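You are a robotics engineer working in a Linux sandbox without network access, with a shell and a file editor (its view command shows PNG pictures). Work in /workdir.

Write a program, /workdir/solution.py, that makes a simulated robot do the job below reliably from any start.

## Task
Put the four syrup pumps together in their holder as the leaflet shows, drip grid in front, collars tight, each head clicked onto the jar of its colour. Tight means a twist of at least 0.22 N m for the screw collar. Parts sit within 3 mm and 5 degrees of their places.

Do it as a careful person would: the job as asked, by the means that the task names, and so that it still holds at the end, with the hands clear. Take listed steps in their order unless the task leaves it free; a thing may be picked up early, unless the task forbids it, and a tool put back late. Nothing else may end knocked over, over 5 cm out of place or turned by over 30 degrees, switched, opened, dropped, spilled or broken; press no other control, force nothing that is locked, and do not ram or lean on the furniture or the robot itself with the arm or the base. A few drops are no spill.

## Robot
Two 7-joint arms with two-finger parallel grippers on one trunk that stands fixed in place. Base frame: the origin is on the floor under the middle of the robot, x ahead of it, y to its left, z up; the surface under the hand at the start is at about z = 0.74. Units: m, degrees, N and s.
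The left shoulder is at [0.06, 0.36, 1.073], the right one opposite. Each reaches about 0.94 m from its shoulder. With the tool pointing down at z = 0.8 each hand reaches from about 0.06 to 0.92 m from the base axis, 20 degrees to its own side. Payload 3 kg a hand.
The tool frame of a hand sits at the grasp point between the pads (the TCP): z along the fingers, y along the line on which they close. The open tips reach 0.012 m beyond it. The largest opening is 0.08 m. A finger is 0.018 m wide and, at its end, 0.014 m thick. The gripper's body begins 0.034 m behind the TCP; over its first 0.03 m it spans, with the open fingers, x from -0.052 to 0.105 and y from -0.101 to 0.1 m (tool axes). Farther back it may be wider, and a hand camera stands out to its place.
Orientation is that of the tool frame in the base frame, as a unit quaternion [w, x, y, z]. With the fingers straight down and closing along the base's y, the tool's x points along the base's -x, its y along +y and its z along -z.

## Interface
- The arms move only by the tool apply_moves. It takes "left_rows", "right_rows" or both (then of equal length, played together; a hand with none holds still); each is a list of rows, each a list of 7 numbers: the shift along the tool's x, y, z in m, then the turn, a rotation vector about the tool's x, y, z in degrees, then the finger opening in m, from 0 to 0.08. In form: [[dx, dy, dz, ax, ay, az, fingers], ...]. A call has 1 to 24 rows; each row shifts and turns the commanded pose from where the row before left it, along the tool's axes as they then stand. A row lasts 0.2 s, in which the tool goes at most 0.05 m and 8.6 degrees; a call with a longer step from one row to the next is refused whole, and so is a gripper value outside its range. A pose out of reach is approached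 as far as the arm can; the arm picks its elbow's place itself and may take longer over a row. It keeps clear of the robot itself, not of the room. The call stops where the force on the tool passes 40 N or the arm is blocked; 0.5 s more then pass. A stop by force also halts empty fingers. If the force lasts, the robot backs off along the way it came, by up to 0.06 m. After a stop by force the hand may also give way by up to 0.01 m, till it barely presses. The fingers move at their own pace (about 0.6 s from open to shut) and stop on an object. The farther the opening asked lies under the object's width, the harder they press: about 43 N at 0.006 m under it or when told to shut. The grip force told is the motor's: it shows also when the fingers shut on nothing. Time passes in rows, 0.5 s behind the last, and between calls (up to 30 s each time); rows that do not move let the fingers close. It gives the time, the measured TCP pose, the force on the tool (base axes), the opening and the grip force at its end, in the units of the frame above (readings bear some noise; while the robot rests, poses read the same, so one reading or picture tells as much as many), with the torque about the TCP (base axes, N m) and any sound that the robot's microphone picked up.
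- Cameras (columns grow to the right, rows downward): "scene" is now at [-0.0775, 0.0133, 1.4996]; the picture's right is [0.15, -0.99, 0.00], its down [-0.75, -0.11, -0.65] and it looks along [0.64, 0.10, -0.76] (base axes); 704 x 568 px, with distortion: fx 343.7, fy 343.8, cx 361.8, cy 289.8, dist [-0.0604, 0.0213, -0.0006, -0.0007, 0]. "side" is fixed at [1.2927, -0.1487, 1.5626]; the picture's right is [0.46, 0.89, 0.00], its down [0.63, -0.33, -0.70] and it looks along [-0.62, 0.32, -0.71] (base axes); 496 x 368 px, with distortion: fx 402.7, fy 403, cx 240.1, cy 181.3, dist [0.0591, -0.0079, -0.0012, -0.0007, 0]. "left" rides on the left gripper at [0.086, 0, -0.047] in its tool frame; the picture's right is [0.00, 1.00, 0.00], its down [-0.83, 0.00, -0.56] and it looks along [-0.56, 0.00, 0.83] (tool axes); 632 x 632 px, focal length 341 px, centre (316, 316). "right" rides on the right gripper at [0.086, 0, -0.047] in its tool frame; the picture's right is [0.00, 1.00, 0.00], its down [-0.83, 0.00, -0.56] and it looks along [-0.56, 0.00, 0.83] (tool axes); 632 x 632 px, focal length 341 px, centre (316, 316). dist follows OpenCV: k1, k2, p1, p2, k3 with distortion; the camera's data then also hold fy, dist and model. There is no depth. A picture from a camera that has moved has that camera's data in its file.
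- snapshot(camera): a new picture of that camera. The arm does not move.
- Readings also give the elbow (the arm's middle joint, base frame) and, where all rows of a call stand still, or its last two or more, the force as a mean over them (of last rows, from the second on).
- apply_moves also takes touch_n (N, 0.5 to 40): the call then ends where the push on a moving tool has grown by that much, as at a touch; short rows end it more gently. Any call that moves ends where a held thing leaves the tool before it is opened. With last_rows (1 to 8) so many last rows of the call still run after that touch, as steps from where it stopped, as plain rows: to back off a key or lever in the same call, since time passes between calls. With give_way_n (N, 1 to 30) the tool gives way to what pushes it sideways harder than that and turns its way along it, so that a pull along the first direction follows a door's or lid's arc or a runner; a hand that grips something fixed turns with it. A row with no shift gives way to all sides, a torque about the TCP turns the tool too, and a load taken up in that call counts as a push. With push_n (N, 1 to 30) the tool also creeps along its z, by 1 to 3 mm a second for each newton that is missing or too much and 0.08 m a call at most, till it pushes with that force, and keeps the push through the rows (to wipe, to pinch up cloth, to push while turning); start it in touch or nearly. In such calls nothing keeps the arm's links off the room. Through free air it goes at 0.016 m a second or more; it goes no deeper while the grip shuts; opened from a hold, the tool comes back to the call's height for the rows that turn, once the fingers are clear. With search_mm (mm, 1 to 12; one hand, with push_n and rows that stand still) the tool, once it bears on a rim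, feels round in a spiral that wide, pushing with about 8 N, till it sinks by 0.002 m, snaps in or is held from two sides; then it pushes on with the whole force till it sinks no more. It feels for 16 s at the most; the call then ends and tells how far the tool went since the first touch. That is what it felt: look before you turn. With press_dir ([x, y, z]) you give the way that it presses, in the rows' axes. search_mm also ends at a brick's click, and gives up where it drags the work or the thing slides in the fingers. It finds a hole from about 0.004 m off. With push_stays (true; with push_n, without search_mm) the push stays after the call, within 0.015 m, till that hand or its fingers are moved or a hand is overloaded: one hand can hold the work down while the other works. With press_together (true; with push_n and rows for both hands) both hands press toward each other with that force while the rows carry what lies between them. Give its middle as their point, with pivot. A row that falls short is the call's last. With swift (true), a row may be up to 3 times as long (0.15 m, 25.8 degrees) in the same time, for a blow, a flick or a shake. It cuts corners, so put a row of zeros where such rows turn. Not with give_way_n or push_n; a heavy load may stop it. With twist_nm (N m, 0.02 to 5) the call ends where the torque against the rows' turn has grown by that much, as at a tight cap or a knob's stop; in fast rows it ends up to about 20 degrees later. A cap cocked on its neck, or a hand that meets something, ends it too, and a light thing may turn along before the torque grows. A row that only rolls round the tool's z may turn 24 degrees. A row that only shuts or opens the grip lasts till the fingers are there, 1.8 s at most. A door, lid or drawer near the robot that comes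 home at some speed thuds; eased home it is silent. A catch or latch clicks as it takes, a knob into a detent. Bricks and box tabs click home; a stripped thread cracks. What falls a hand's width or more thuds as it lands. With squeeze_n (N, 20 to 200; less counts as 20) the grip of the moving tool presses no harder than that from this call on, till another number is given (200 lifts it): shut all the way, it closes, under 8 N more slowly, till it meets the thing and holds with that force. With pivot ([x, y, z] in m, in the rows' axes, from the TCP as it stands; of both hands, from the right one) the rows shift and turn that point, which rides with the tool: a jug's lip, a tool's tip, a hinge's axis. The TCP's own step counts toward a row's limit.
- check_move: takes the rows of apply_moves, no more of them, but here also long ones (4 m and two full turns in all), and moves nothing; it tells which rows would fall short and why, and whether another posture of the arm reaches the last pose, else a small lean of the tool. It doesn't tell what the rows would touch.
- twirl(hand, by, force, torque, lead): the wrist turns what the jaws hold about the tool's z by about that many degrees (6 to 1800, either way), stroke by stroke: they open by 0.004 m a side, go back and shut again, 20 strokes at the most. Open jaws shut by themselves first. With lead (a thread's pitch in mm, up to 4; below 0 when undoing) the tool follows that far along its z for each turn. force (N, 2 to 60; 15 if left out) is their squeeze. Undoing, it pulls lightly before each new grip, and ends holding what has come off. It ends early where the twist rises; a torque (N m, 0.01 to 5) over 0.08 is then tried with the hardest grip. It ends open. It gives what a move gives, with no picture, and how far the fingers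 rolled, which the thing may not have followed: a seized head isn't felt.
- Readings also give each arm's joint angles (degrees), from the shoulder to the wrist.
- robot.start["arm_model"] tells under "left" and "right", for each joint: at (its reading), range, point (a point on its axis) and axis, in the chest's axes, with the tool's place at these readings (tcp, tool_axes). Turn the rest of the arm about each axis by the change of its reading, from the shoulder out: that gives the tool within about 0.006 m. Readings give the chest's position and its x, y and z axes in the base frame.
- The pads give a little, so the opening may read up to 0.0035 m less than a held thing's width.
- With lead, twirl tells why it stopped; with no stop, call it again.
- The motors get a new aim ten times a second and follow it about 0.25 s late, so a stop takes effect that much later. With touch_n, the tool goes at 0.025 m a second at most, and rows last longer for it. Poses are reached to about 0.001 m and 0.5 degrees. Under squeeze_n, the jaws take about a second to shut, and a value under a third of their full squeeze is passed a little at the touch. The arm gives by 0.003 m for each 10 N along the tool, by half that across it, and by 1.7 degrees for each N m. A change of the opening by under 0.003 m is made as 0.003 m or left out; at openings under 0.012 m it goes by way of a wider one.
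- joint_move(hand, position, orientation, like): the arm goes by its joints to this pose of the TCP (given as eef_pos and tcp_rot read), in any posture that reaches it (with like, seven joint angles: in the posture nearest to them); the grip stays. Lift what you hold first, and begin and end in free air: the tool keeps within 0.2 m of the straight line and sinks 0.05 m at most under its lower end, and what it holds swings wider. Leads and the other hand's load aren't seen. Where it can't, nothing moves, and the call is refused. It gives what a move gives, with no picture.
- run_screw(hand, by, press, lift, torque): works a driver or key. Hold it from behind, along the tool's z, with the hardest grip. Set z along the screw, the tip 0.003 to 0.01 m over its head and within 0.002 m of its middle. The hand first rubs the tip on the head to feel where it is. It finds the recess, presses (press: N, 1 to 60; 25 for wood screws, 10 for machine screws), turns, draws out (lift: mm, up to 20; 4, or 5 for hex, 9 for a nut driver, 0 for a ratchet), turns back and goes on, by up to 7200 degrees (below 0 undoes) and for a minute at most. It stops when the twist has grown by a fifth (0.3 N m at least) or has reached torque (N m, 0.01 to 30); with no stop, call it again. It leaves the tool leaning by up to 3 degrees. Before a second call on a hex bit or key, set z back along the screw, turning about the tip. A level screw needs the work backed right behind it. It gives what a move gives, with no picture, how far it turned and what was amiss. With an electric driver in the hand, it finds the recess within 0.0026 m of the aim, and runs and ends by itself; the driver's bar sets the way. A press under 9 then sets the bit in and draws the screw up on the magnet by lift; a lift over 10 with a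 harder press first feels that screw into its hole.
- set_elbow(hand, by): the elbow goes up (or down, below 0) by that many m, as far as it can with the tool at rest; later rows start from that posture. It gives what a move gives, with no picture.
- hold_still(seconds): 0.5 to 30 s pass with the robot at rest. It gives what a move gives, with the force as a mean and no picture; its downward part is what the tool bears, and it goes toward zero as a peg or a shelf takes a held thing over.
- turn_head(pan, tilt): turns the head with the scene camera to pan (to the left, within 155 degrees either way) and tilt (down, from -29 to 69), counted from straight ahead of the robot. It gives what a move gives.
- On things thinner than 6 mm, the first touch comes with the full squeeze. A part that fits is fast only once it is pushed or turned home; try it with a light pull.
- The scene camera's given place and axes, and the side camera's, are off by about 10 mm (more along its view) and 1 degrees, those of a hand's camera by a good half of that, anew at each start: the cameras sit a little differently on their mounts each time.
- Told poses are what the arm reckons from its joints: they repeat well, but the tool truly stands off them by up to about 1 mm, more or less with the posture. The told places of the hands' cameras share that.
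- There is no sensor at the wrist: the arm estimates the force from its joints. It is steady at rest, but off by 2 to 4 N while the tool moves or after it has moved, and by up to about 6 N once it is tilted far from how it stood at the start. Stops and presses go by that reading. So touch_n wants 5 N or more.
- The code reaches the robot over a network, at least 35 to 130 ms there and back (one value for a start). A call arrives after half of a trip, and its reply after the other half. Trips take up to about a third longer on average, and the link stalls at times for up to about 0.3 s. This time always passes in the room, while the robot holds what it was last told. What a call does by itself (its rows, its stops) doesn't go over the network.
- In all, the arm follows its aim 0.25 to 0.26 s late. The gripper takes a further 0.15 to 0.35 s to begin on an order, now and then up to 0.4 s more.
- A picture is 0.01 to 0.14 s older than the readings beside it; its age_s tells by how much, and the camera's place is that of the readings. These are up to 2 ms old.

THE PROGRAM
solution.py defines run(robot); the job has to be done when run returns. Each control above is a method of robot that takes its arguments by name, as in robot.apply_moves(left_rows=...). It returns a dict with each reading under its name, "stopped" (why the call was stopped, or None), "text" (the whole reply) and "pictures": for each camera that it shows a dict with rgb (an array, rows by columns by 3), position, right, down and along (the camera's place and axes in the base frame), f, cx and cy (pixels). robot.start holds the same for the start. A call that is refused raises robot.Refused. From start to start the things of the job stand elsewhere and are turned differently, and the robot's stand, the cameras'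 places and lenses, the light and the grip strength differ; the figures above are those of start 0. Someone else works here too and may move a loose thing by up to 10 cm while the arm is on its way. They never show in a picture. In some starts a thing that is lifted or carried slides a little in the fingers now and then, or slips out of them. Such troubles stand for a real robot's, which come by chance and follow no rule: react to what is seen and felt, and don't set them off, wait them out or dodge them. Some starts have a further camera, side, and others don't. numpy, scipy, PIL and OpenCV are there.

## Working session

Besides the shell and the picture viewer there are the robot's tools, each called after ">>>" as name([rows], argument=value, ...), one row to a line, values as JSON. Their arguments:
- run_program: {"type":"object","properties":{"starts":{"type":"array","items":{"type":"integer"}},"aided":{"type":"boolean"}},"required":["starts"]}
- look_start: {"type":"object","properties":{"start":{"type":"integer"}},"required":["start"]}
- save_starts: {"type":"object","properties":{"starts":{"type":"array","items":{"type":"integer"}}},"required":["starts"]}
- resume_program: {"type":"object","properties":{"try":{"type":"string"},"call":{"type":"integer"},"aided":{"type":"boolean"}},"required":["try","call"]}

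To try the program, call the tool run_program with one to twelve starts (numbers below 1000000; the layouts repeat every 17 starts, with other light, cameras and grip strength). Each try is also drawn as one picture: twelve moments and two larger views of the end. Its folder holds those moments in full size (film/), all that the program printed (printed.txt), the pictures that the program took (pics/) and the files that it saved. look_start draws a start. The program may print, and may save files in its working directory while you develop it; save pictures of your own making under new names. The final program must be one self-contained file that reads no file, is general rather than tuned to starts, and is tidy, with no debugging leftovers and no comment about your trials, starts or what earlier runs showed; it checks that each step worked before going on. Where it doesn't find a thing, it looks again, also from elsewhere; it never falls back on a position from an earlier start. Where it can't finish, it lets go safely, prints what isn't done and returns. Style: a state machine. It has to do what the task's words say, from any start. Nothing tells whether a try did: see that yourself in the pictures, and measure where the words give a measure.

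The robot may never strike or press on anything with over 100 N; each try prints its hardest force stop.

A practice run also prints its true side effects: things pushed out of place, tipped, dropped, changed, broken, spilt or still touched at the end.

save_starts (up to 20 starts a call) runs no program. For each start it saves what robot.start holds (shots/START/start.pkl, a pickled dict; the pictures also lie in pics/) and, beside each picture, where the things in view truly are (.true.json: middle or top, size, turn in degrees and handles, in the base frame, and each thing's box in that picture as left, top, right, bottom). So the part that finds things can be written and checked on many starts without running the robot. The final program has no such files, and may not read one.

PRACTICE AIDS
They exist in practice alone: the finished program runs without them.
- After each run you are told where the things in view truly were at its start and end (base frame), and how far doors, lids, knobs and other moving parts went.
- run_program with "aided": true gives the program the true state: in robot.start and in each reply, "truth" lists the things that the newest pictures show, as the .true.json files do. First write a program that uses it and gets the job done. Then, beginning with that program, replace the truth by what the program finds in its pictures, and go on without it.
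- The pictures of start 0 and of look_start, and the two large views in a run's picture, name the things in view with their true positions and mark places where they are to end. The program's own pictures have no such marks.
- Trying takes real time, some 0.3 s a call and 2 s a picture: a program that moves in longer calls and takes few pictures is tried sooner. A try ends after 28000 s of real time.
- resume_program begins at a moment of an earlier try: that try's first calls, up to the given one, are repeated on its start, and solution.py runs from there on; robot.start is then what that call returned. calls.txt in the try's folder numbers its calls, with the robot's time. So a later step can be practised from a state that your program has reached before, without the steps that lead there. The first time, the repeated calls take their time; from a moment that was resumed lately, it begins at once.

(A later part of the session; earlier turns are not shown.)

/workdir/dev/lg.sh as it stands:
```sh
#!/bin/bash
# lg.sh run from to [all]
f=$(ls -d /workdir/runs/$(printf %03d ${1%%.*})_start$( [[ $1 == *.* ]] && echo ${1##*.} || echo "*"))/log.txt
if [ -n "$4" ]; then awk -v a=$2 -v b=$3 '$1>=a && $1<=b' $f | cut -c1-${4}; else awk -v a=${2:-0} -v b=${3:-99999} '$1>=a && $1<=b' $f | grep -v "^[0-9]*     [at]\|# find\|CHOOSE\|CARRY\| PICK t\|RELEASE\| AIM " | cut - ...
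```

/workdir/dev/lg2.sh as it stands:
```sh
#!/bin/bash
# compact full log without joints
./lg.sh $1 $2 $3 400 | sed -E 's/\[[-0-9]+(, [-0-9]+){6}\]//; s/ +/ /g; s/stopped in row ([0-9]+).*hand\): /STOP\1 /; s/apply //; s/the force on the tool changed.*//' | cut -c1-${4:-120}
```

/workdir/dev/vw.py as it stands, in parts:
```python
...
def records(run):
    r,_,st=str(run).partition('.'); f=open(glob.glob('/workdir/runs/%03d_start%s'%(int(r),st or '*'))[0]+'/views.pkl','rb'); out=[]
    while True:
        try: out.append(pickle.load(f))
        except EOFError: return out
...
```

>>> run_program(starts=[34,35,36,37,38,39,40,41,42,43])

```text
start 34: the program ran to its end; ended at 1943 s after 981 calls; force stops 0; side effects: none; picture: runs/033_start34/film.png
truly, at the start (base frame, m): drip grid middle [0.845, 0.101, 0.75], turned -90.0 degrees; strawberry syrup jar middle [0.873, 0.317, 0.792], turned -109.0 degrees; pump body middle [0.839, -0.003, 0.771], turned -76.0 degrees; pineapple syrup jar middle [0.786, 0.358, 0.792], turned -68.0 degrees; pump body middle [0.689, 0.235, 0.759], turned 174.0 degrees; mint syrup jar middle [0.899, 0.531, 0.792], turned -57.0 degrees; pump body middle [0.468, -0.155, 0.752], turned 83.0 degrees; grape syrup jar middle [0.794, 0.478, 0.792], turned -76.0 degrees; pump body middle [0.697, 0.017, 0.757], turned -3.0 degrees; screw collar middle [0.583, -0.036, 0.749], turned 47.0 degrees; red pump head middle [0.634, 0.42, 0.754], turned -85.0 degrees; screw collar middle [0.613, -0.13, 0.749], turned -1.0 degrees; yellow pump head middle [0.779, 0.586, 0.754], turned -100.0 degrees; screw collar middle [0.596, -0.286, 0.749], turned -79.0 degrees; green pump head middle [0.655, 0.337, 0.754], turned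 -86.0 degrees; screw collar middle [0.677, -0.25, 0.749], turned -80.0 degrees
truly, at the end (base frame, m): drip grid middle [0.685, 0.1, 0.754], turned -90.0 degrees; strawberry syrup jar middle [0.756, 0.235, 0.796], turned -180.0 degrees; pineapple syrup jar middle [0.756, 0.144, 0.796], turned -90.0 degrees; pump body middle [0.756, 0.234, 0.825], turned -1.0 degrees; mint syrup jar middle [0.755, 0.054, 0.796], turned -90.0 degrees; pump body middle [0.756, -0.035, 0.825], turned -25.0 degrees; grape syrup jar middle [0.756, -0.035, 0.796], turned -90.0 degrees; pump body middle [0.756, 0.145, 0.825], turned -49.0 degrees; screw collar middle [0.756, -0.035, 0.844], turned 34.0 degrees; red pump head middle [0.733, 0.235, 0.894], turned -91.0 degrees; screw collar middle [0.755, 0.054, 0.844], turned -1.0 degrees; yellow pump head middle [0.734, 0.145, 0.895], turned -90.0 degrees; screw collar middle [0.756, 0.144, 0.844], turned -88.0 degrees; green pump head middle [0.734, 0.054, 0.894], turned -91.0 degrees; screw collar middle [0.756, 0.235, 0.844], turned 149.0 degrees; purple pump head middle [0.734, -0.035, 0.894], turned -90.0 degrees
No jar can be taken.
fit: the collar does not go home
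The four pumps stand finished in their holder.
calls 981 t 1943 real 2341 cpu 297

start 35: the program ran to its end; ended at 1821 s after 923 calls; force stops 0; side effects: none; picture: runs/033_start35/film.png
truly, at the start (base frame, m): drip grid middle [0.801, 0.041, 0.75], turned -95.0 degrees; strawberry syrup jar middle [0.801, 0.275, 0.792], turned -98.0 degrees; pump body middle [0.802, -0.195, 0.752], turned 99.0 degrees; pineapple syrup jar middle [0.722, 0.273, 0.792], turned -92.0 degrees; pump body middle [0.718, 0.05, 0.777], turned -59.0 degrees; mint syrup jar middle [0.838, 0.419, 0.792], turned -106.0 degrees; pump body middle [0.936, -0.288, 0.752], turned -90.0 degrees; grape syrup jar middle [0.739, 0.367, 0.792], turned -83.0 degrees; pump body middle [0.776, -0.407, 0.752], turned 78.0 degrees; screw collar middle [0.602, -0.239, 0.749], turned -30.0 degrees; red pump head middle [0.62, 0.308, 0.754], turned 78.0 degrees; screw collar middle [0.603, -0.37, 0.749], turned -11.0 degrees; yellow pump head middle [0.739, 0.462, 0.754], turned -67.0 degrees; screw collar middle [0.64, -0.456, 0.749], turned 87.0 degrees; green pump head middle [0.563, 0.218, 0.754], turned -48.0 degrees; screw collar middle [0.681, -0.436, 0.749], turned -10.0 degrees
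truly, at the end (base frame, m): drip grid middle [0.634, 0.0, 0.754], turned -90.0 degrees; strawberry syrup jar middle [0.706, 0.134, 0.796], turned -90.0 degrees; pump body middle [0.706, -0.045, 0.825], turned 85.0 degrees; pineapple syrup jar middle [0.706, 0.044, 0.796], turned -90.0 degrees; pump body middle [0.705, 0.044, 0.825], turned 102.0 degrees; mint syrup jar middle [0.705, -0.045, 0.796], turned -179.0 degrees; pump body middle [0.706, -0.136, 0.825], turned 97.0 degrees; grape syrup jar middle [0.706, -0.136, 0.796], turned -90.0 degrees; pump body middle [0.705, 0.134, 0.825], turned -126.0 degrees; screw collar middle [0.706, -0.136, 0.844], turned -30.0 degrees; red pump head middle [0.683, 0.134, 0.894], turned -90.0 degrees; screw collar middle [0.705, -0.045, 0.844], turned -19.0 degrees; yellow pump head middle [0.684, 0.044, 0.896], turned -90.0 degrees; screw collar middle [0.705, 0.044, 0.844], turned 82.0 degrees; green pump head middle [0.684, -0.045, 0.895], turned -91.0 degrees; screw collar middle [0.706, 0.134, 0.844], turned -19.0 degrees
pick: the fingers met something
carry: the hand was stopped: stopped in row 4 (left hand): the held thing left the tool; the commanded pose is now the measured one
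carry: the hand was stopped: stopped in row 6 (left hand): the held thing left the tool; the commanded pose is now the measured one
carry: the hand was stopped: stopped in row 6 (right hand): the held thing left the tool; the commanded pose is now the measured one
The four pumps stand finished in their holder.
calls 923 t 1821 real 2017 cpu 153

start 36: the program ran to its end; ended at 1344 s after 613 calls; force stops 0; side effects: none; picture: runs/033_start36/film.png
truly, at the start (base frame, m): drip grid middle [0.749, 0.044, 0.75], turned -94.0 degrees; strawberry syrup jar middle [0.755, 0.301, 0.792], turned -104.0 degrees; pump body middle [0.512, -0.024, 0.752], turned 154.0 degrees; pineapple syrup jar middle [0.667, 0.31, 0.792], turned -103.0 degrees; pump body middle [0.571, -0.025, 0.758], turned 159.0 degrees; mint syrup jar middle [0.865, 0.365, 0.792], turned -68.0 degrees; pump body middle [0.397, -0.193, 0.752], turned 111.0 degrees; grape syrup jar middle [0.687, 0.426, 0.792], turned -86.0 degrees; pump body middle [0.484, -0.456, 0.752], turned 141.0 degrees; screw collar middle [0.55, -0.181, 0.749], turned 172.0 degrees; red pump head middle [0.471, 0.307, 0.754], turned -112.0 degrees; screw collar middle [0.484, -0.281, 0.749], turned -60.0 degrees; yellow pump head middle [0.553, 0.529, 0.754], turned -130.0 degrees; screw collar middle [0.569, -0.311, 0.749], turned -122.0 degrees; green pump head middle [0.47, 0.231, 0.754], turned -103.0 degrees; screw collar middle [0.656, -0.414, 0.749], turned -33.0 degrees
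truly, at the end (base frame, m): drip grid middle [0.584, 0.049, 0.754], turned -90.0 degrees; strawberry syrup jar middle [0.656, 0.184, 0.796], turned -90.0 degrees; pump body middle [0.656, 0.185, 0.825], turned 105.0 degrees; pineapple syrup jar middle [0.656, 0.095, 0.796], turned -90.0 degrees; pump body middle [0.656, -0.086, 0.825], turned -61.0 degrees; mint syrup jar middle [0.656, 0.005, 0.796], turned -91.0 degrees; pump body middle [0.656, 0.094, 0.825], turned 120.0 degrees; grape syrup jar middle [0.655, -0.085, 0.796], turned -89.0 degrees; pump body middle [0.656, 0.005, 0.825], turned -162.0 degrees; screw collar middle [0.655, -0.085, 0.844], turned 168.0 degrees; red pump head middle [0.634, 0.184, 0.894], turned -90.0 degrees; screw collar middle [0.656, 0.005, 0.844], turned -63.0 degrees; yellow pump head middle [0.634, 0.094, 0.894], turned -90.0 degrees; screw collar middle [0.656, 0.184, 0.844], turned -157.0 degrees; green pump head middle [0.634, 0.005, 0.894], turned -92.0 degrees; screw collar middle [0.656, 0.095, 0.844], turned -38.0 degrees
The four pumps stand finished in their holder.
calls 613 t 1344 real 1494 cpu 81

start 37: the program ran to its end; ended at 1435 s after 664 calls; force stops 1, the hardest at 40 N; side effects: none; picture: runs/033_start37/film.png
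truly, at the start (base frame, m): drip grid middle [0.752, 0.075, 0.75], turned -92.0 degrees; strawberry syrup jar middle [0.823, 0.34, 0.792], turned 54.0 degrees; pump body middle [0.67, -0.096, 0.777], turned 31.0 degrees; pineapple syrup jar middle [0.719, 0.305, 0.792], turned -111.0 degrees; pump body middle [0.508, -0.482, 0.752], turned 70.0 degrees; mint syrup jar middle [0.784, 0.471, 0.792], turned -104.0 degrees; pump body middle [0.917, -0.235, 0.752], turned -114.0 degrees; grape syrup jar middle [0.702, 0.434, 0.792], turned -92.0 degrees; pump body middle [0.587, 0.058, 0.756], turned 8.0 degrees; screw collar middle [0.506, -0.184, 0.749], turned -61.0 degrees; red pump head middle [0.541, 0.362, 0.754], turned -94.0 degrees; screw collar middle [0.529, -0.257, 0.749], turned 171.0 degrees; yellow pump head middle [0.665, 0.542, 0.754], turned 137.0 degrees; screw collar middle [0.578, -0.391, 0.749], turned 130.0 degrees; green pump head middle [0.451, 0.242, 0.754], turned -68.0 degrees; screw collar middle [0.766, -0.374, 0.749], turned -82.0 degrees
truly, at the end (base frame, m): drip grid middle [0.584, 0.049, 0.754], turned -90.0 degrees; strawberry syrup jar middle [0.656, 0.184, 0.796], turned 1.0 degrees; pump body middle [0.655, 0.005, 0.825], turned 67.0 degrees; pineapple syrup jar middle [0.656, 0.094, 0.796], turned -91.0 degrees; pump body middle [0.656, -0.086, 0.825], turned -111.0 degrees; mint syrup jar middle [0.656, 0.005, 0.796], turned -90.0 degrees; pump body middle [0.656, 0.094, 0.825], turned -34.0 degrees; grape syrup jar middle [0.655, -0.086, 0.796], turned -89.0 degrees; pump body middle [0.655, 0.185, 0.825], turned -71.0 degrees; screw collar middle [0.655, -0.086, 0.844], turned -63.0 degrees; red pump head middle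 [0.633, 0.185, 0.894], turned -90.0 degrees; screw collar middle [0.656, 0.005, 0.844], turned 165.0 degrees; yellow pump head middle [0.634, 0.094, 0.894], turned -90.0 degrees; screw collar middle [0.656, 0.094, 0.844], turned 139.0 degrees; green pump head middle [0.633, 0.006, 0.893], turned -90.0 degrees; screw collar middle [0.656, 0.184, 0.844], turned -115.0 degrees
The four pumps stand finished in their holder.
calls 664 t 1435 real 1625 cpu 93

start 38: the program ran to its end; ended at 1307 s after 602 calls; force stops 0; side effects: none; picture: runs/033_start38/film.png
truly, at the start (base frame, m): drip grid middle [0.742, -0.014, 0.75], turned -97.0 degrees; strawberry syrup jar middle [0.775, 0.209, 0.792], turned -100.0 degrees; pump body middle [0.551, -0.46, 0.752], turned -90.0 degrees; pineapple syrup jar middle [0.671, 0.214, 0.792], turned -97.0 degrees; pump body middle [0.361, -0.291, 0.752], turned -124.0 degrees; mint syrup jar middle [0.881, 0.28, 0.792], turned -81.0 degrees; pump body middle [0.707, -0.272, 0.752], turned -89.0 degrees; grape syrup jar middle [0.695, 0.322, 0.792], turned -69.0 degrees; pump body middle [0.739, -0.563, 0.752], turned -42.0 degrees; screw collar middle [0.494, -0.235, 0.749], turned -105.0 degrees; red pump head middle [0.575, 0.257, 0.754], turned -83.0 degrees; screw collar middle [0.582, -0.336, 0.749], turned -100.0 degrees; yellow pump head middle [0.453, 0.252, 0.754], turned -134.0 degrees; screw collar middle [0.589, -0.543, 0.749], turned 84.0 degrees; green pump head middle [0.45, 0.138, 0.754], turned -55.0 degrees; screw collar middle [0.653, -0.482, 0.749], turned -86.0 degrees
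truly, at the end (base frame, m): drip grid middle [0.585, -0.05, 0.754], turned -90.0 degrees; strawberry syrup jar middle [0.655, 0.084, 0.796], turned -90.0 degrees; pump body middle [0.656, -0.095, 0.825], turned 52.0 degrees; pineapple syrup jar middle [0.656, -0.005, 0.796], turned -89.0 degrees; pump body middle [0.655, 0.084, 0.825], turned -57.0 degrees; mint syrup jar middle [0.656, -0.095, 0.796], turned -90.0 degrees; pump body middle [0.656, -0.005, 0.825], turned 101.0 degrees; grape syrup jar middle [0.655, -0.186, 0.796], turned -89.0 degrees; pump body middle [0.655, -0.186, 0.825], turned -36.0 degrees; screw collar middle [0.656, -0.095, 0.844], turned -120.0 degrees; red pump head middle [0.633, 0.084, 0.894], turned -89.0 degrees; screw collar middle [0.655, 0.084, 0.844], turned -104.0 degrees; yellow pump head middle [0.634, -0.004, 0.894], turned -91.0 degrees; screw collar middle [0.655, -0.186, 0.844], turned 73.0 degrees; green pump head middle [0.634, -0.095, 0.894], turned -90.0 degrees; screw collar middle [0.656, -0.005, 0.844], turned -95.0 degrees
The four pumps stand finished in their holder.
calls 602 t 1306 real 1483 cpu 78

start 39: the program ran to its end; ended at 1486 s after 702 calls; force stops 0; side effects: none; picture: runs/033_start39/film.png
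truly, at the start (base frame, m): drip grid middle [0.753, 0.16, 0.75], turned -98.0 degrees; strawberry syrup jar middle [0.772, 0.441, 0.792], turned -67.0 degrees; pump body middle [0.713, -0.056, 0.752], turned -97.0 degrees; pineapple syrup jar middle [0.661, 0.412, 0.792], turned 3.0 degrees; pump body middle [0.867, -0.168, 0.752], turned -80.0 degrees; mint syrup jar middle [0.797, 0.545, 0.792], turned -97.0 degrees; pump body middle [0.598, 0.011, 0.758], turned -4.0 degrees; grape syrup jar middle [0.664, 0.497, 0.792], turned 94.0 degrees; pump body middle [0.757, -0.295, 0.752], turned 134.0 degrees; screw collar middle [0.582, -0.078, 0.749], turned -173.0 degrees; red pump head middle [0.477, 0.395, 0.754], turned -93.0 degrees; screw collar middle [0.454, -0.121, 0.749], turned -98.0 degrees; yellow pump head middle [0.532, 0.59, 0.754], turned 66.0 degrees; screw collar middle [0.517, -0.228, 0.749], turned -117.0 degrees; green pump head middle [0.495, 0.331, 0.754], turned -102.0 degrees; screw collar middle [0.65, -0.308, 0.749], turned -92.0 degrees
truly, at the end (base frame, m): drip grid middle [0.585, 0.149, 0.754], turned -90.0 degrees; strawberry syrup jar middle [0.655, 0.285, 0.796], turned -89.0 degrees; pump body middle [0.656, 0.105, 0.825], turned 63.0 degrees; pineapple syrup jar middle [0.656, 0.194, 0.796], turned 0.0 degrees; pump body middle [0.656, 0.194, 0.825], turned 67.0 degrees; mint syrup jar middle [0.656, 0.105, 0.796], turned -90.0 degrees; pump body middle [0.656, 0.285, 0.825], turned -163.0 degrees; grape syrup jar middle [0.656, 0.015, 0.796], turned 90.0 degrees; pump body middle [0.655, 0.016, 0.825], turned 54.0 degrees; screw collar middle [0.655, 0.285, 0.844], turned 180.0 degrees; red pump head middle [0.634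, 0.285, 0.894], turned -90.0 degrees; screw collar middle [0.656, 0.015, 0.844], turned -103.0 degrees; yellow pump head middle [0.634, 0.194, 0.894], turned -91.0 degrees; screw collar middle [0.656, 0.105, 0.844], turned -124.0 degrees; green pump head middle [0.634, 0.105, 0.894], turned -90.0 degrees; screw collar middle [0.656, 0.194, 0.844], turned -148.0 degrees
The four pumps stand finished in their holder.
calls 702 t 1486 real 1626 cpu 90

start 40: the program ran to its end; ended at 1298 s after 758 calls; force stops 0; side effects: none; picture: runs/033_start40/film.png
truly, at the start (base frame, m): drip grid middle [0.772, 0.135, 0.75], turned -97.0 degrees; strawberry syrup jar middle [0.765, 0.403, 0.792], turned 167.0 degrees; pump body middle [0.627, -0.102, 0.753], turned -91.0 degrees; pineapple syrup jar middle [0.679, 0.377, 0.792], turned -89.0 degrees; pump body middle [0.579, 0.074, 0.756], turned 159.0 degrees; mint syrup jar middle [0.767, 0.5, 0.792], turned -75.0 degrees; pump body middle [0.787, -0.353, 0.752], turned -115.0 degrees; grape syrup jar middle [0.677, 0.497, 0.792], turned -70.0 degrees; pump body middle [0.552, -0.044, 0.763], turned -39.0 degrees; screw collar middle [0.553, -0.132, 0.749], turned -127.0 degrees; red pump head middle [0.453, 0.302, 0.754], turned -67.0 degrees; screw collar middle [0.473, -0.17, 0.749], turned -117.0 degrees; yellow pump head middle [0.579, 0.565, 0.754], turned -88.0 degrees; screw collar middle [0.543, -0.345, 0.749], turned -102.0 degrees; green pump head middle [0.499, 0.233, 0.754], turned -103.0 degrees; screw collar middle [0.655, -0.376, 0.749], turned -94.0 degrees
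truly, at the end (base frame, m): drip grid middle [0.586, 0.1, 0.758], turned -90.0 degrees; strawberry syrup jar middle [0.765, 0.403, 0.792], turned 167.0 degrees; pump body middle [0.444, 0.141, 0.752], turned -88.0 degrees; pineapple syrup jar middle [0.679, 0.377, 0.792], turned -89.0 degrees; pump body middle [0.439, 0.081, 0.752], turned 57.0 degrees; mint syrup jar middle [0.767, 0.5, 0.792], turned -75.0 degrees; pump body middle [0.641, -0.52, 0.752], turned -123.0 degrees; grape syrup jar middle [0.677, 0.497, 0.792], turned -70.0 degrees; pump body middle [0.439, 0.02, 0.752], turned -123.0 degrees; screw collar middle [0.553, -0.132, 0.749], turned -127.0 degrees; red pump head middle [0.453, 0.302, 0.754], turned -67.0 degrees; screw collar middle [0.473, -0.17, 0.749], turned -117.0 degrees; yellow pump head middle [0.579, 0.565, 0.754], turned -88.0 degrees; screw collar middle [0.543, -0.345, 0.749], turned -102.0 degrees; green pump head middle [0.499, 0.233, 0.754], turned -103.0 degrees; screw collar middle [0.655, -0.376, 0.749], turned -94.0 degrees
settle: the grid does not go down into its tray
pick: the fingers do not hold the grid
pick: the fingers do not hold the grid
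No grid can be taken.
No grid can be taken.
pick: the fingers do not hold the grid
pick: the fingers do not hold the grid
No grid can be taken.
dev stop
Not done: grid not fitted, red jar not fitted, yellow jar not fitted, green jar not fitted, purple jar not fitted, body not fitted, body not fitted, body not fitted, body not fitted, collar not fitted, collar not fitted, collar not fitted, collar not fitted, red head not fitted, yellow head not fitted, green head not fitted, purple head not fitted
calls 758 t 1298 real 1281 cpu 183

start 41: the program ran to its end; ended at 1400 s after 633 calls; force stops 0; side effects: none; picture: runs/033_start41/film.png
truly, at the start (base frame, m): drip grid middle [0.752, 0.006, 0.75], turned -89.0 degrees; strawberry syrup jar middle [0.79, 0.235, 0.792], turned 72.0 degrees; pump body middle [0.49, 0.014, 0.752], turned 167.0 degrees; pineapple syrup jar middle [0.77, 0.318, 0.792], turned -83.0 degrees; pump body middle [0.467, -0.26, 0.752], turned 116.0 degrees; mint syrup jar middle [0.801, 0.475, 0.792], turned -53.0 degrees; pump body middle [0.833, -0.025, 0.752], turned -17.0 degrees; grape syrup jar middle [0.684, 0.404, 0.792], turned -92.0 degrees; pump body middle [0.828, -0.31, 0.752], turned 17.0 degrees; screw collar middle [0.573, -0.152, 0.749], turned 69.0 degrees; red pump head middle [0.474, 0.289, 0.754], turned -54.0 degrees; screw collar middle [0.593, -0.309, 0.749], turned 27.0 degrees; yellow pump head middle [0.464, 0.447, 0.754], turned -63.0 degrees; screw collar middle [0.524, -0.433, 0.749], turned 147.0 degrees; green pump head middle [0.628, 0.295, 0.754], turned -81.0 degrees; screw collar middle [0.605, -0.393, 0.749], turned -89.0 degrees
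truly, at the end (base frame, m): drip grid middle [0.585, 0.049, 0.754], turned -90.0 degrees; strawberry syrup jar middle [0.655, 0.185, 0.796], turned 91.0 degrees; pump body middle [0.655, 0.005, 0.825], turned -165.0 degrees; pineapple syrup jar middle [0.655, 0.094, 0.796], turned -89.0 degrees; pump body middle [0.655, -0.085, 0.825], turned -131.0 degrees; mint syrup jar middle [0.655, 0.005, 0.796], turned -90.0 degrees; pump body middle [0.655, 0.185, 0.825], turned -93.0 degrees; grape syrup jar middle [0.655, -0.086, 0.796], turned -89.0 degrees; pump body middle [0.656, 0.094, 0.825], turned 98.0 degrees; screw collar middle [0.655, -0.086, 0.844], turned 60.0 degrees; red pump head middle [0.633, 0.185, 0.894], turned -90.0 degrees; screw collar middle [0.655, 0.185, 0.844], turned 25.0 degrees; yellow pump head middle [0.634, 0.094, 0.894], turned -90.0 degrees; screw collar middle [0.655, 0.094, 0.844], turned 147.0 degrees; green pump head middle [0.633, 0.005, 0.896], turned -90.0 degrees; screw collar middle [0.655, 0.005, 0.844], turned -91.0 degrees
The four pumps stand finished in their holder.
calls 633 t 1400 real 1523 cpu 71

start 42: the program ran to its end; ended at 1483 s after 715 calls; force stops 0; side effects: none; picture: runs/033_start42/film.png
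truly, at the start (base frame, m): drip grid middle [0.538, 0.048, 0.75], turned 95.0 degrees; strawberry syrup jar middle [0.479, -0.24, 0.792], turned 103.0 degrees; pump body middle [0.673, 0.581, 0.752], turned 76.0 degrees; pineapple syrup jar middle [0.586, -0.175, 0.792], turned 85.0 degrees; pump body middle [0.919, 0.454, 0.752], turned -7.0 degrees; mint syrup jar middle [0.477, -0.372, 0.792], turned 128.0 degrees; pump body middle [0.493, 0.49, 0.752], turned -12.0 degrees; grape syrup jar middle [0.578, -0.325, 0.792], turned 84.0 degrees; pump body middle [0.72, 0.188, 0.758], turned -171.0 degrees; screw collar middle [0.758, 0.261, 0.749], turned -6.0 degrees; red pump head middle [0.705, -0.262, 0.754], turned 73.0 degrees; screw collar middle [0.848, 0.266, 0.749], turned 87.0 degrees; yellow pump head middle [0.722, -0.39, 0.754], turned 66.0 degrees; screw collar middle [0.73, 0.356, 0.749], turned -117.0 degrees; green pump head middle [0.805, -0.157, 0.754], turned -145.0 degrees; screw collar middle [0.665, 0.474, 0.749], turned 96.0 degrees
truly, at the end (base frame, m): drip grid middle [0.717, 0.05, 0.754], turned 90.0 degrees; strawberry syrup jar middle [0.646, -0.084, 0.796], turned 90.0 degrees; pump body middle [0.645, 0.185, 0.825], turned -73.0 degrees; pineapple syrup jar middle [0.646, 0.006, 0.796], turned 90.0 degrees; pump body middle [0.646, 0.096, 0.825], turned 52.0 degrees; mint syrup jar middle [0.646, 0.096, 0.796], turned 90.0 degrees; pump body middle [0.646, -0.084, 0.825], turned -122.0 degrees; grape syrup jar middle [0.645, 0.184, 0.796], turned 91.0 degrees; pump body middle [0.646, 0.006, 0.825], turned 144.0 degrees; screw collar middle [0.646, 0.096, 0.844], turned -9.0 degrees; red pump head middle [0.668, -0.084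, 0.894], turned 91.0 degrees; screw collar middle [0.646, 0.006, 0.844], turned 81.0 degrees; yellow pump head middle [0.669, 0.007, 0.894], turned 91.0 degrees; screw collar middle [0.645, 0.184, 0.844], turned -122.0 degrees; green pump head middle [0.668, 0.097, 0.894], turned 90.0 degrees; screw collar middle [0.646, -0.084, 0.844], turned 92.0 degrees
The four pumps stand finished in their holder.
calls 715 t 1483 real 1654 cpu 124

start 43: the program ran to its end; ended at 1631 s after 734 calls; force stops 0; side effects: none; picture: runs/033_start43/film.png
truly, at the start (base frame, m): drip grid middle [0.724, 0.162, 0.75], turned -88.0 degrees; strawberry syrup jar middle [0.849, 0.436, 0.792], turned -107.0 degrees; pump body middle [0.632, 0.184, 0.813], turned -103.0 degrees; pineapple syrup jar middle [0.743, 0.407, 0.792], turned -122.0 degrees; pump body middle [0.598, 0.005, 0.758], turned -169.0 degrees; mint syrup jar middle [0.762, 0.517, 0.792], turned -173.0 degrees; pump body middle [0.857, -0.177, 0.752], turned 132.0 degrees; grape syrup jar middle [0.675, 0.498, 0.792], turned -71.0 degrees; pump body middle [0.504, -0.098, 0.753], turned 48.0 degrees; screw collar middle [0.445, -0.068, 0.749], turned -98.0 degrees; red pump head middle [0.583, 0.466, 0.754], turned -98.0 degrees; screw collar middle [0.438, -0.149, 0.749], turned -106.0 degrees; yellow pump head middle [0.528, 0.599, 0.754], turned -90.0 degrees; screw collar middle [0.537, -0.272, 0.749], turned -95.0 degrees; green pump head middle [0.437, 0.373, 0.754], turned -95.0 degrees; screw collar middle [0.706, -0.315, 0.749], turned -96.0 degrees
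truly, at the end (base frame, m): drip grid middle [0.585, 0.149, 0.754], turned -90.0 degrees; strawberry syrup jar middle [0.655, 0.284, 0.796], turned -89.0 degrees; pump body middle [0.656, 0.284, 0.825], turned -53.0 degrees; pineapple syrup jar middle [0.655, 0.195, 0.796], turned -89.0 degrees; pump body middle [0.655, 0.194, 0.825], turned 152.0 degrees; mint syrup jar middle [0.655, 0.105, 0.796], turned -179.0 degrees; pump body middle [0.656, 0.104, 0.825], turned 70.0 degrees; grape syrup jar middle [0.656, 0.014, 0.796], turned -89.0 degrees; pump body middle [0.656, 0.015, 0.825], turned 102.0 degrees; screw collar middle [0.655, 0.105, 0.844], turned -96.0 degrees; red pump head middle [0.634, 0.284, 0.894], turned -90.0 degrees; screw collar middle [0.656, 0.014, 0.844], turned -112.0 degrees; yellow pump head middle [0.633, 0.194, 0.893], turned -90.0 degrees; screw collar middle [0.655, 0.195, 0.844], turned -97.0 degrees; green pump head middle [0.633, 0.104, 0.894], turned -90.0 degrees; screw collar middle [0.655, 0.284, 0.844], turned 169.0 degrees
pick: the collar is no longer where it was
The four pumps stand finished in their holder.
calls 734 t 1631 real 1803 cpu 152
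```

```bash
cd /workdir/dev; for s in 34 35 36 37 38 39 40 41 42 43; do echo "$s snaps $(grep -c 'snap' ../runs/033_start$s/log.txt) settle $(grep -c ' SETTLE t' ../runs/033_start$s/log.txt) click $(grep -c ' CLICK t' ../runs/033_start$s/log.txt)"; done; n=$(grep "FIT.*green head" ../runs/033_start41/log.txt | tail -1 | cut -d' ' -f1); ./lg2.sh 33.41 $((n-1)) $((n+14)) 170;  n=$(grep "FIT.*yellow head" ../runs/033_start35/log.txt | tail -1 | cut -d' ' -f1); ./lg2.sh 33.35 $((n-1)) $((n+14)) 170; ls ../runs/033_start41
```

```text
34 snaps 4 settle 1 click 1
35 snaps 4 settle 1 click 0
36 snaps 4 settle 1 click 1
37 snaps 4 settle 1 click 0
38 snaps 4 settle 1 click 0
39 snaps 4 settle 1 click 1
40 snaps 0 settle 1 click 0
41 snaps 4 settle 1 click 0
42 snaps 4 settle 1 click 0
43 snaps 4 settle 1 click 0
585 # check_load green head q0.87 n53 [-0. -0.1 -0.2] [ 0.2 -0.1 0.1] 
585 # check_load green head q0.87 n53 [-0.4 -0.2 -0.2] [ 0.1 -0. 0.1] 
585 # aim collar q0.87 n118 [-0.4 -0. 0. ] [0. 0. 0.] 
585 FIT t1339 left green head
586 l 7 T6 [0.659, 0.0064, 0.9205] [0.3, 0.5, 1.7] 0.0317 
587 l 15 T6 [0.6586, 0.0065, 0.9069] [0.2, 1.6, 0.4] 0.0317 STOP14 
588 l 6 [0.6587, 0.0055, 0.9001] [-1.9, 1.4, 14.3] 0.0317 heard: snap
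589 l 2 [0.6591, 0.0056, 0.9001] [-0.8, 0.3, 8.5] 0.0317 
589 RELEASE t1347 left green head
590 l 1 [0.6592, 0.0057, 0.9001] [0.1, 1.3, 2.4] 0.0557 
591 l 9 [0.6581, 0.0069, 0.9672] [0.5, 1.8, -1.0] 0.0557 
593 # sits green head q0.86 n120 [-1.4 -0.6 0. ] [-1. 2.1 -0.1] 
593 CHOOSE t1353
593 SURVEY t1353
594 l 22 [0.5816, 0.5594, 1.1334] [0.8, -1.4, -0.3] 0.0557 
784 # check_load yellow head q0.39 n67 [ 0.2 -0.2 -0.2] [-0.1 0.1 0.5] 
784 # check_load yellow head q0.34 n70 [-0.4 -0. -0.4] [0.1 0.6 0.1] 
784 # aim collar q0.70 n126 [0.3 0.2 0. ] [0. 0. 0.] 
784 FIT t1611 left yellow head
785 l 6 T6 [0.7066, 0.0432, 0.9183] [-0.6, 1.1, 0.2] 0.032 
786 l 15 T6 [0.7066, 0.0442, 0.9056] [0.4, 0.0, 0.9] 0.032 STOP13 
787 l 6 [0.7079, 0.0438, 0.8987] [-3.6, 2.9, 14.9] 0.032 heard: snap
788 l 2 [0.7073, 0.0437, 0.8986] [-2.5, 1.3, 9.9] 0.032 
788 RELEASE t1618 left yellow head
789 l 1 [0.7071, 0.0438, 0.8986] [-0.9, 0.0, 1.4] 0.056 
790 l 9 [0.7067, 0.0434, 0.964] [0.1, 1.2, 0.5] 0.056 
792 # sits yellow head q0.86 n125 [-0.1 0.1 0.6] [-0.6 0.8 0.1] 
792 CHOOSE t1623
792 plan PICK right green head [0.579 0.231 0.757] lean0 c0.0 [ 0. 0. 17.] skew0 green c0.3 cpu1
792 PICK t1623 right green head
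793 l 13 [0.645, 0.3022, 1.0479] [0.6, 1.5, 0.9] 0.056 
794 l 13 [0.5827, 0.5601, 1.1322] [-0.9, 0.9, 1.2] 0.056 
795 r 16 [0.579, -0.1643, 1.0112] [-2.2, 0.3, 1.5] 0.046 
796 r 16 [0.5782, 0.2312, 0.8909] [-1.0, -0.8, 3.1] 0.046 
798 # sight green head q0.92 n131 [ 0.8 1.5 -0. ] [ 0. 0. -0.4] 
798 # watch red head q0.13 n126 [0. 0. 0.] [0. 0. 0.] 
calls.txt
film
film.png
log.txt
pics
printed.txt
solution.py
states.pkl
views.pkl
```

View /workdir/runs/033_start41/film.png

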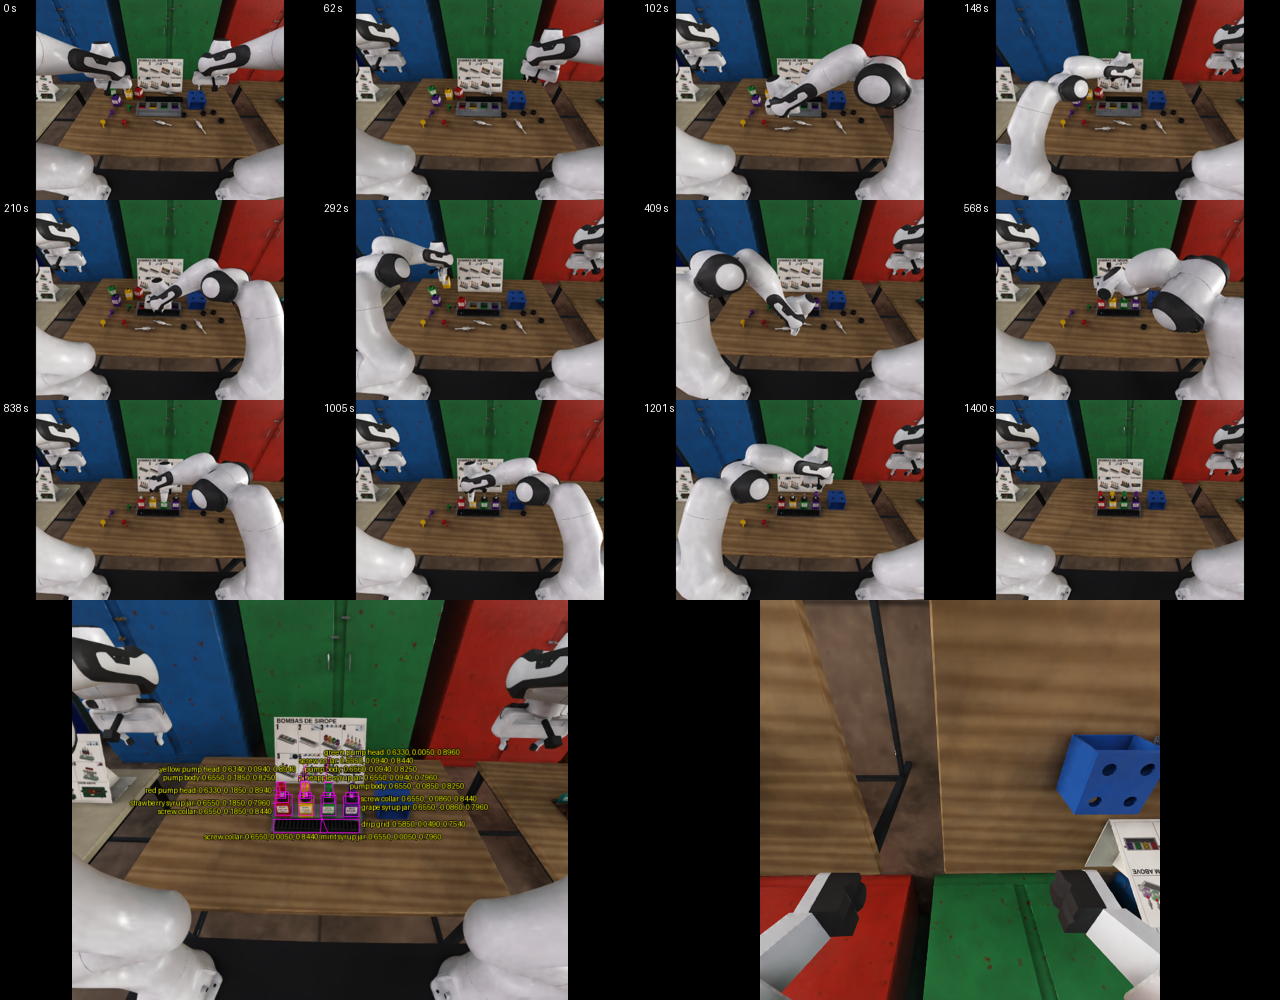

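```bash
cd /workdir/dev; for s in 34 35 36 37 39 41 43; do echo == $s; awk '/ FIT t.*head| CLICK t/{printf "\n%s %s %s:",$2,$5,$6; on=1; next} / RELEASE t| CHOOSE t/{on=0} on && /apply/{match($0,/\[[^]]*\] \[[^]]*\]/); s=substr($0,RSTART,RLENGTH); gsub(/[][,]/,"",s); split(s,a," "); printf " %.1f/%.0f%s",(a[3]-0.897)*1000,a[6],($0~/snap/?"*":"")}' ../runs/033_start$s/log.txt; echo; done
```

```text
== 34

FIT red head: 20.3/-0 7.3/-1 1.9/14 1.8/10* 0.0/29 -0.1/17
CLICK red head: 92.5/-2 40.7/2 24.3/2 24.3/30 24.0/17 82.9/-0 93.7/-1
FIT yellow head: 18.5/0 6.5/-1 0.1/14* 0.0/9
FIT purple head: 20.0/0 8.6/0 4.4/17 4.3/12 -0.3/28* -0.3/23
FIT green head: 20.8/-1 9.3/0 4.7/18 4.6/10 0.4/30* 0.3/18
== 35

FIT yellow head: 21.0/0 13.7/1 31.9/1 31.4/1
FIT yellow head: 21.3/0 8.6/1 1.7/15* 1.6/10
FIT green head: 19.5/2 6.2/2 1.4/16* 1.4/11
FIT red head: 20.2/1 7.6/-1 3.1/18 2.3/8 0.0/30* -0.1/16
FIT purple head: 21.9/-0 9.7/-0 5.1/19 5.0/12 0.8/30* 0.8/18
== 36

FIT green head: 19.8/-3 8.3/-2 1.8/16 1.1/9* -8.6/24 -8.6/12
CLICK green head: 93.1/-2 37.9/-0 23.8/3 23.1/31 23.0/17 82.2/-3 93.0/-3
FIT yellow head: 21.0/-0 5.4/-1 -0.9/17* -0.9/10
FIT red head: 23.0/-0 9.6/-1 5.5/19 5.5/12 1.0/30* 1.0/15
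FIT purple head: 22.6/1 7.8/-0 1.9/19* 1.9/11
== 37

FIT green head: 20.8/1 5.8/0 0.1/16* 0.0/12
FIT red head: 18.9/-0 7.4/-1 1.5/16 1.3/8 -0.6/30* -0.6/16
FIT purple head: 20.0/1 6.7/-2 1.8/17* 1.2/8
FIT yellow head: 20.4/-2 8.7/0 0.1/17* 0.0/9
== 39

FIT purple head: 19.7/1 7.8/1 1.0/14 1.0/8* -4.2/25 -4.2/13
CLICK purple head: 235.2/-1 92.4/-1 39.1/-1 23.9/2 23.4/29 23.3/17 82.2/-2 93.6/-1
FIT green head: 20.7/-0 8.0/-0 3.0/17 2.0/8 -0.6/31* -0.8/17
FIT red head: 20.0/1 7.5/-2 2.7/16 2.2/8 -2.5/29* -2.4/15
FIT yellow head: 21.2/0 9.0/-0 4.6/19 4.5/11 -0.1/29* -0.1/16
== 41

FIT purple head: 19.9/2 5.9/2 1.2/15* 1.0/10
FIT red head: 20.5/2 9.0/2 5.5/18 5.4/12 0.9/30* 0.7/20
FIT yellow head: 20.6/1 8.2/-1 4.8/20 4.6/11 0.2/30* 0.0/15
FIT green head: 23.5/2 15.6/2 33.6/-2 33.6/-0
FIT green head: 23.5/2 9.9/0 3.1/14* 3.1/8
== 43

FIT red head: 21.1/0 7.5/-2 0.1/15* 0.1/8
FIT yellow head: 21.0/1 8.0/-2 3.3/16 3.2/8 0.8/30* 0.7/16
FIT purple head: 19.5/0 6.6/-1 0.0/18* 0.0/9
FIT green head: 22.0/2 7.1/0 1.6/14* 1.6/10
```

```bash
cd /workdir/dev; n=$(grep -m1 "FIT.*grid" ../runs/033_start40/log.txt | cut -d' ' -f1); ./lg2.sh 33.40 $((n-22)) $((n+42)) 120 | grep -v "watch" | head -75
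```

```text
126 r 1 [0.4618, 0.0806, 0.7789] [-0.1, 0.6, 3.9] 0.0127 
127 r 13 [0.4589, 0.0802, 0.8893] [0.1, 1.2, 0.7] 0.0127 
129 # sight body q0.88 n207 [-0.2 0.7 -0.4] [-0. 0.1 -0.1] 
129 CHOOSE t212
129 plan PICK left grid [0.773 0.136 0.765] lean0 c0.0 [ 0. 0. 25.] skew0 tray c1.2 cpu2
129 PICK t212 left grid
130 r 17 [0.5812, -0.5597, 1.1308] [-0.2, 1.6, 1.4] 0.0127 
131 joint r 0 [0.5817, -0.5589, 1.1305] [-0.1, 1.6, 1.6] 0.0127 
132 l 14 [0.773, 0.1356, 0.8896] [-0.4, -0.3, -1.2] 0.0637 
134 # sight grid q0.97 n93 [-0.6 0.6 0. ] [ 0. 0. -0.] 
135 l 24 T8 [0.7729, 0.1353, 0.7939] [-0.2, 0.8, 0.7] 0.0637 
137 # sight grid q0.81 n89 [-0.2 -0.1 0. ] [ 0. 0. -0.1] 
138 l 8 T8 [0.7721, 0.1366, 0.7644] [0.7, 0.3, -0.1] 0.0637 
139 l 1 [0.7722, 0.1366, 0.7646] [0.4, 0.3, 0.0] 0.0497 
140 l 5 [0.7721, 0.136, 0.7954] [-0.4, -1.0, -1.3] 0.0497 
142 # check_load grid q0.76 n48 [ 0.1 0.4 -0.2] [ 1.5 -0.2 0.1] 
142 # check_load grid q0.94 n50 [ 0. 0.7 -1.4] [ 2.5 -0.3 0. ] 
142 CARRY t238 left grid
143 l 3 [0.7711, 0.1364, 0.8202] [0.0, 0.2, -1.4] 0.0497 
144 l 8 [0.585, 0.1012, 0.8203] [1.8, 0.0, -1.0] 0.0497 
145 l 2 [0.585, 0.1009, 0.8138] [0.3, -0.8, 0.3] 0.0497 
145 AIM t242 left grid
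146 l 2 [0.585, 0.101, 0.8139] [0.3, -0.8, 0.3] 0.0497 
148 # check_load grid q0.76 n46 [0.1 0.3 0. ] [ 1.3 -0. 0.3] 
148 # check_load grid q0.83 n50 [-0.1 0.7 -1.3] [ 2.6 0.1 -0. ] 
148 FIT t245 left grid
149 l 3 [0.5823, 0.1005, 0.8088] [0.2, -0.7, -0.1] 0.0497 
150 l 8 T8 [0.5823, 0.1005, 0.7867] [0.2, 0.4, -1.1] 0.0497 
151 l 3 T8 [0.5866, 0.1008, 0.7872] [-0.7, 0.6, -1.2] 0.0497 
151 RELEASE t249 left grid
152 l 1 [0.5867, 0.1008, 0.7872] [-1.1, -0.3, -0.6] 0.0736 
153 l 12 [0.5863, 0.1, 0.8904] [0.1, 0.6, -1.2] 0.0736 
155 # sits grid q0.63 n93 [ 2.8 -0.1 1.7] [-1.1 -0.2 -0.3] 
155 CHOOSE t254
155 plan SETTLE right grid [0.585 0.101 0.776] lean0 c0.0 cpu0
155 SETTLE t254 right grid
156 l 14 [0.581, 0.5586, 1.1326] [0.0, 1.1, -0.5] 0.0736 
157 r 13 [0.5833, -0.23, 1.0105] [-0.3, -0.8, 1.0] 0.0398 
158 r 13 [0.5859, 0.0999, 0.8901] [-0.8, -1.7, 0.3] 0.0398 
159 r 24 T8 [0.586, 0.1005, 0.7966] [-0.1, -0.8, 1.8] 0.0398 
160 r 1 T8 [0.5861, 0.0996, 0.7923] [-0.3, 0.0, 1.1] 0.0398 
161 r 20 T6 [0.5864, 0.1004, 0.7809] [0.2, -0.5, 2.0] 0.0398 STOP16 
162 r 19 [0.5867, 0.1019, 0.7808] [0.5, 1.0, 7.3] 0.0395 
163 r 3 [0.5863, 0.1001, 0.7859] [0.1, 1.0, 0.7] 0.0398 
164 r 3 [0.5859, 0.1015, 0.7938] [0.6, 1.4, 0.0] 0.0398 
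165 r 1 T8 [0.5851, 0.1004, 0.793] [1.6, 2.0, 0.8] 0.0398 
166 r 20 T6 [0.5845, 0.1006, 0.7803] [1.0, 1.3, 1.7] 0.0398 STOP16 
167 r 24 [0.5889, 0.1052, 0.7809] [-2.4, -7.1, 9.2] 0.039 
168 r 9 [0.5883, 0.103, 0.7809] [-1.2, 3.9, 5.1] 0.0398 
169 r 3 [0.5874, 0.1007, 0.7853] [0.5, 0.2, -1.0] 0.0398 
170 r 3 [0.5857, 0.1004, 0.794] [0.5, 0.2, -0.2] 0.0398 
171 r 1 T8 [0.5857, 0.1003, 0.7918] [1.3, -0.1, 1.1] 0.0398 
172 r 20 T6 [0.5854, 0.1004, 0.7807] [0.3, -0.5, 2.7] 0.0398 STOP15 
173 r 24 [0.5889, 0.0944, 0.7812] [-4.2, -5.7, 11.8] 0.0395 
174 r 24 [0.5873, 0.1046, 0.7809] [-0.1, 5.2, 7.2] 0.0395 
175 r 1 [0.5874, 0.103, 0.781] [0.0, 4.8, 7.3] 0.0393 
176 r 3 [0.5881, 0.1003, 0.7853] [0.2, 0.7, 0.9] 0.0398 
177 r 3 [0.5855, 0.101, 0.7945] [0.6, 0.6, 0.1] 0.0398 
178 r 1 T8 [0.5853, 0.101, 0.7917] [-0.8, 0.6, 1.1] 0.0398 
179 r 20 T6 [0.5854, 0.1008, 0.7803] [-0.5, -0.2, 3.1] 0.0398 STOP15 
179 !!! TROUBLE the grid does not go down into its tray
179 RECOVER t318 right grid
180 r 1 [0.5854, 0.1008, 0.7803] [-0.4, -0.1, 2.9] 0.0478 
181 r 13 [0.5856, 0.1002, 0.8897] [-0.7, -0.7, -0.6] 0.0478 
181 SURVEY t322
182 r 13 [0.5833, -0.2307, 1.0079] [-0.9, -0.4, 0.7] 0.0478 
183 r 13 [0.5812, -0.562, 1.127] [-1.7, 1.3, 0.3] 0.0478 
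184 joint r 0 [0.5811, -0.5617, 1.1269] [-1.9, 1.3, 0.3] 0.0478 
```

```bash
cd /workdir/dev; ./lg2.sh 33.40 220 240 150 | grep -v "watch" | head -24; python - <<'E'
from vw import *
R=records('33.40'); cs=[r['call'] for r in R if r['state'] in('pick','release') and r['call']>150]; print(cs)
R={r['call']:r for r in R}
ims=[cv2.imdecode(R[c]['pic']['rgb'],1) for c in (155,cs[1],cs[2])]
from PIL import Image; Image.fromarray((255*(np.hstack(ims)/255.)**0.6).astype(np.uint8)).save('/tmp/a.png')
E
```

```text
221 CHOOSE t365
221 plan PICK right grid [0.579 0.1 0.777] lean21 c5.5 [ 0. 0. 23.] skew0 tray c6.7 cpu1
221 PICK t365 right grid
222 l 8 [0.5805, 0.5606, 1.1301] [-0.6, -1.1, -1.6] 0.0796 
223 r 21 [0.5603, -0.0979, 0.9855] [-0.5, 0.6, -0.1] 0.0637 
224 r 21 [0.5694, 0.1013, 0.8902] [-0.8, -0.9, 3.3] 0.0637 
226 # sight grid q0.71 n82 [ 0.5 -0.1 1.8] [2.2 0.1 0.7] 
226 CHOOSE t381
226 plan PICK left grid [0.58 0.1 0.778] lean22 c4.4 [ 0. 0. 23.] skew0 tray c6.3 cpu1
226 PICK t381 left grid
227 r 19 [0.5748, -0.2281, 1.0098] [-0.7, 1.8, 1.5] 0.0637 
228 r 19 [0.5783, -0.5599, 1.1284] [1.1, 0.1, 0.6] 0.0637 
229 l 14 [0.5699, 0.0999, 0.8902] [-0.5, 1.2, -0.9] 0.0637 
231 # sight grid q0.79 n105 [-1.9 0.2 4.4] [-0.3 -0.6 -0.1] 
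231 CHOOSE t395
231 plan PICK right grid [0.578 0.1 0.783] lean21 c4.0 [ 0. 0. 23.] skew0 tray c5.3 cpu1
231 PICK t395 right grid
232 l 14 [0.5803, 0.5609, 1.1306] [-0.3, 0.0, -0.3] 0.0637 
233 r 19 [0.5728, -0.2301, 1.0097] [-1.3, 0.0, 1.6] 0.0637 
234 r 19 [0.5675, 0.1004, 0.8896] [0.9, 0.5, 3.3] 0.0637 
236 # sight grid q0.79 n90 [ 0.9 0.3 -1. ] [-0.7 -0.2 -0.3] 
237 r 20 T8 [0.5677, 0.1011, 0.8106] [2.1, 0.2, 3.0] 0.0637 
239 # sight grid q0.67 n87 [ 0.8 0.3 -4.8] [ 0.4 -1.8 0.7] 
239 CHOOSE t415
[155, 226, 231, 236, 239, 243, 247, 250, 254, 257, 260, 264, 267, 316, 319, 322, 372, 378, 383, 387, 391, 395, 399, 403, 407, 411, 415, 419, 423, 468, 473, 478, 482, 486, 490, 494, 498, 502, 506, 510, 514, 518, 522, 526, 530, 534, 538, 542, 546, 591, 594, 641, 646, 650, 653, 656, 704, 708, 712, 715, 718]
```

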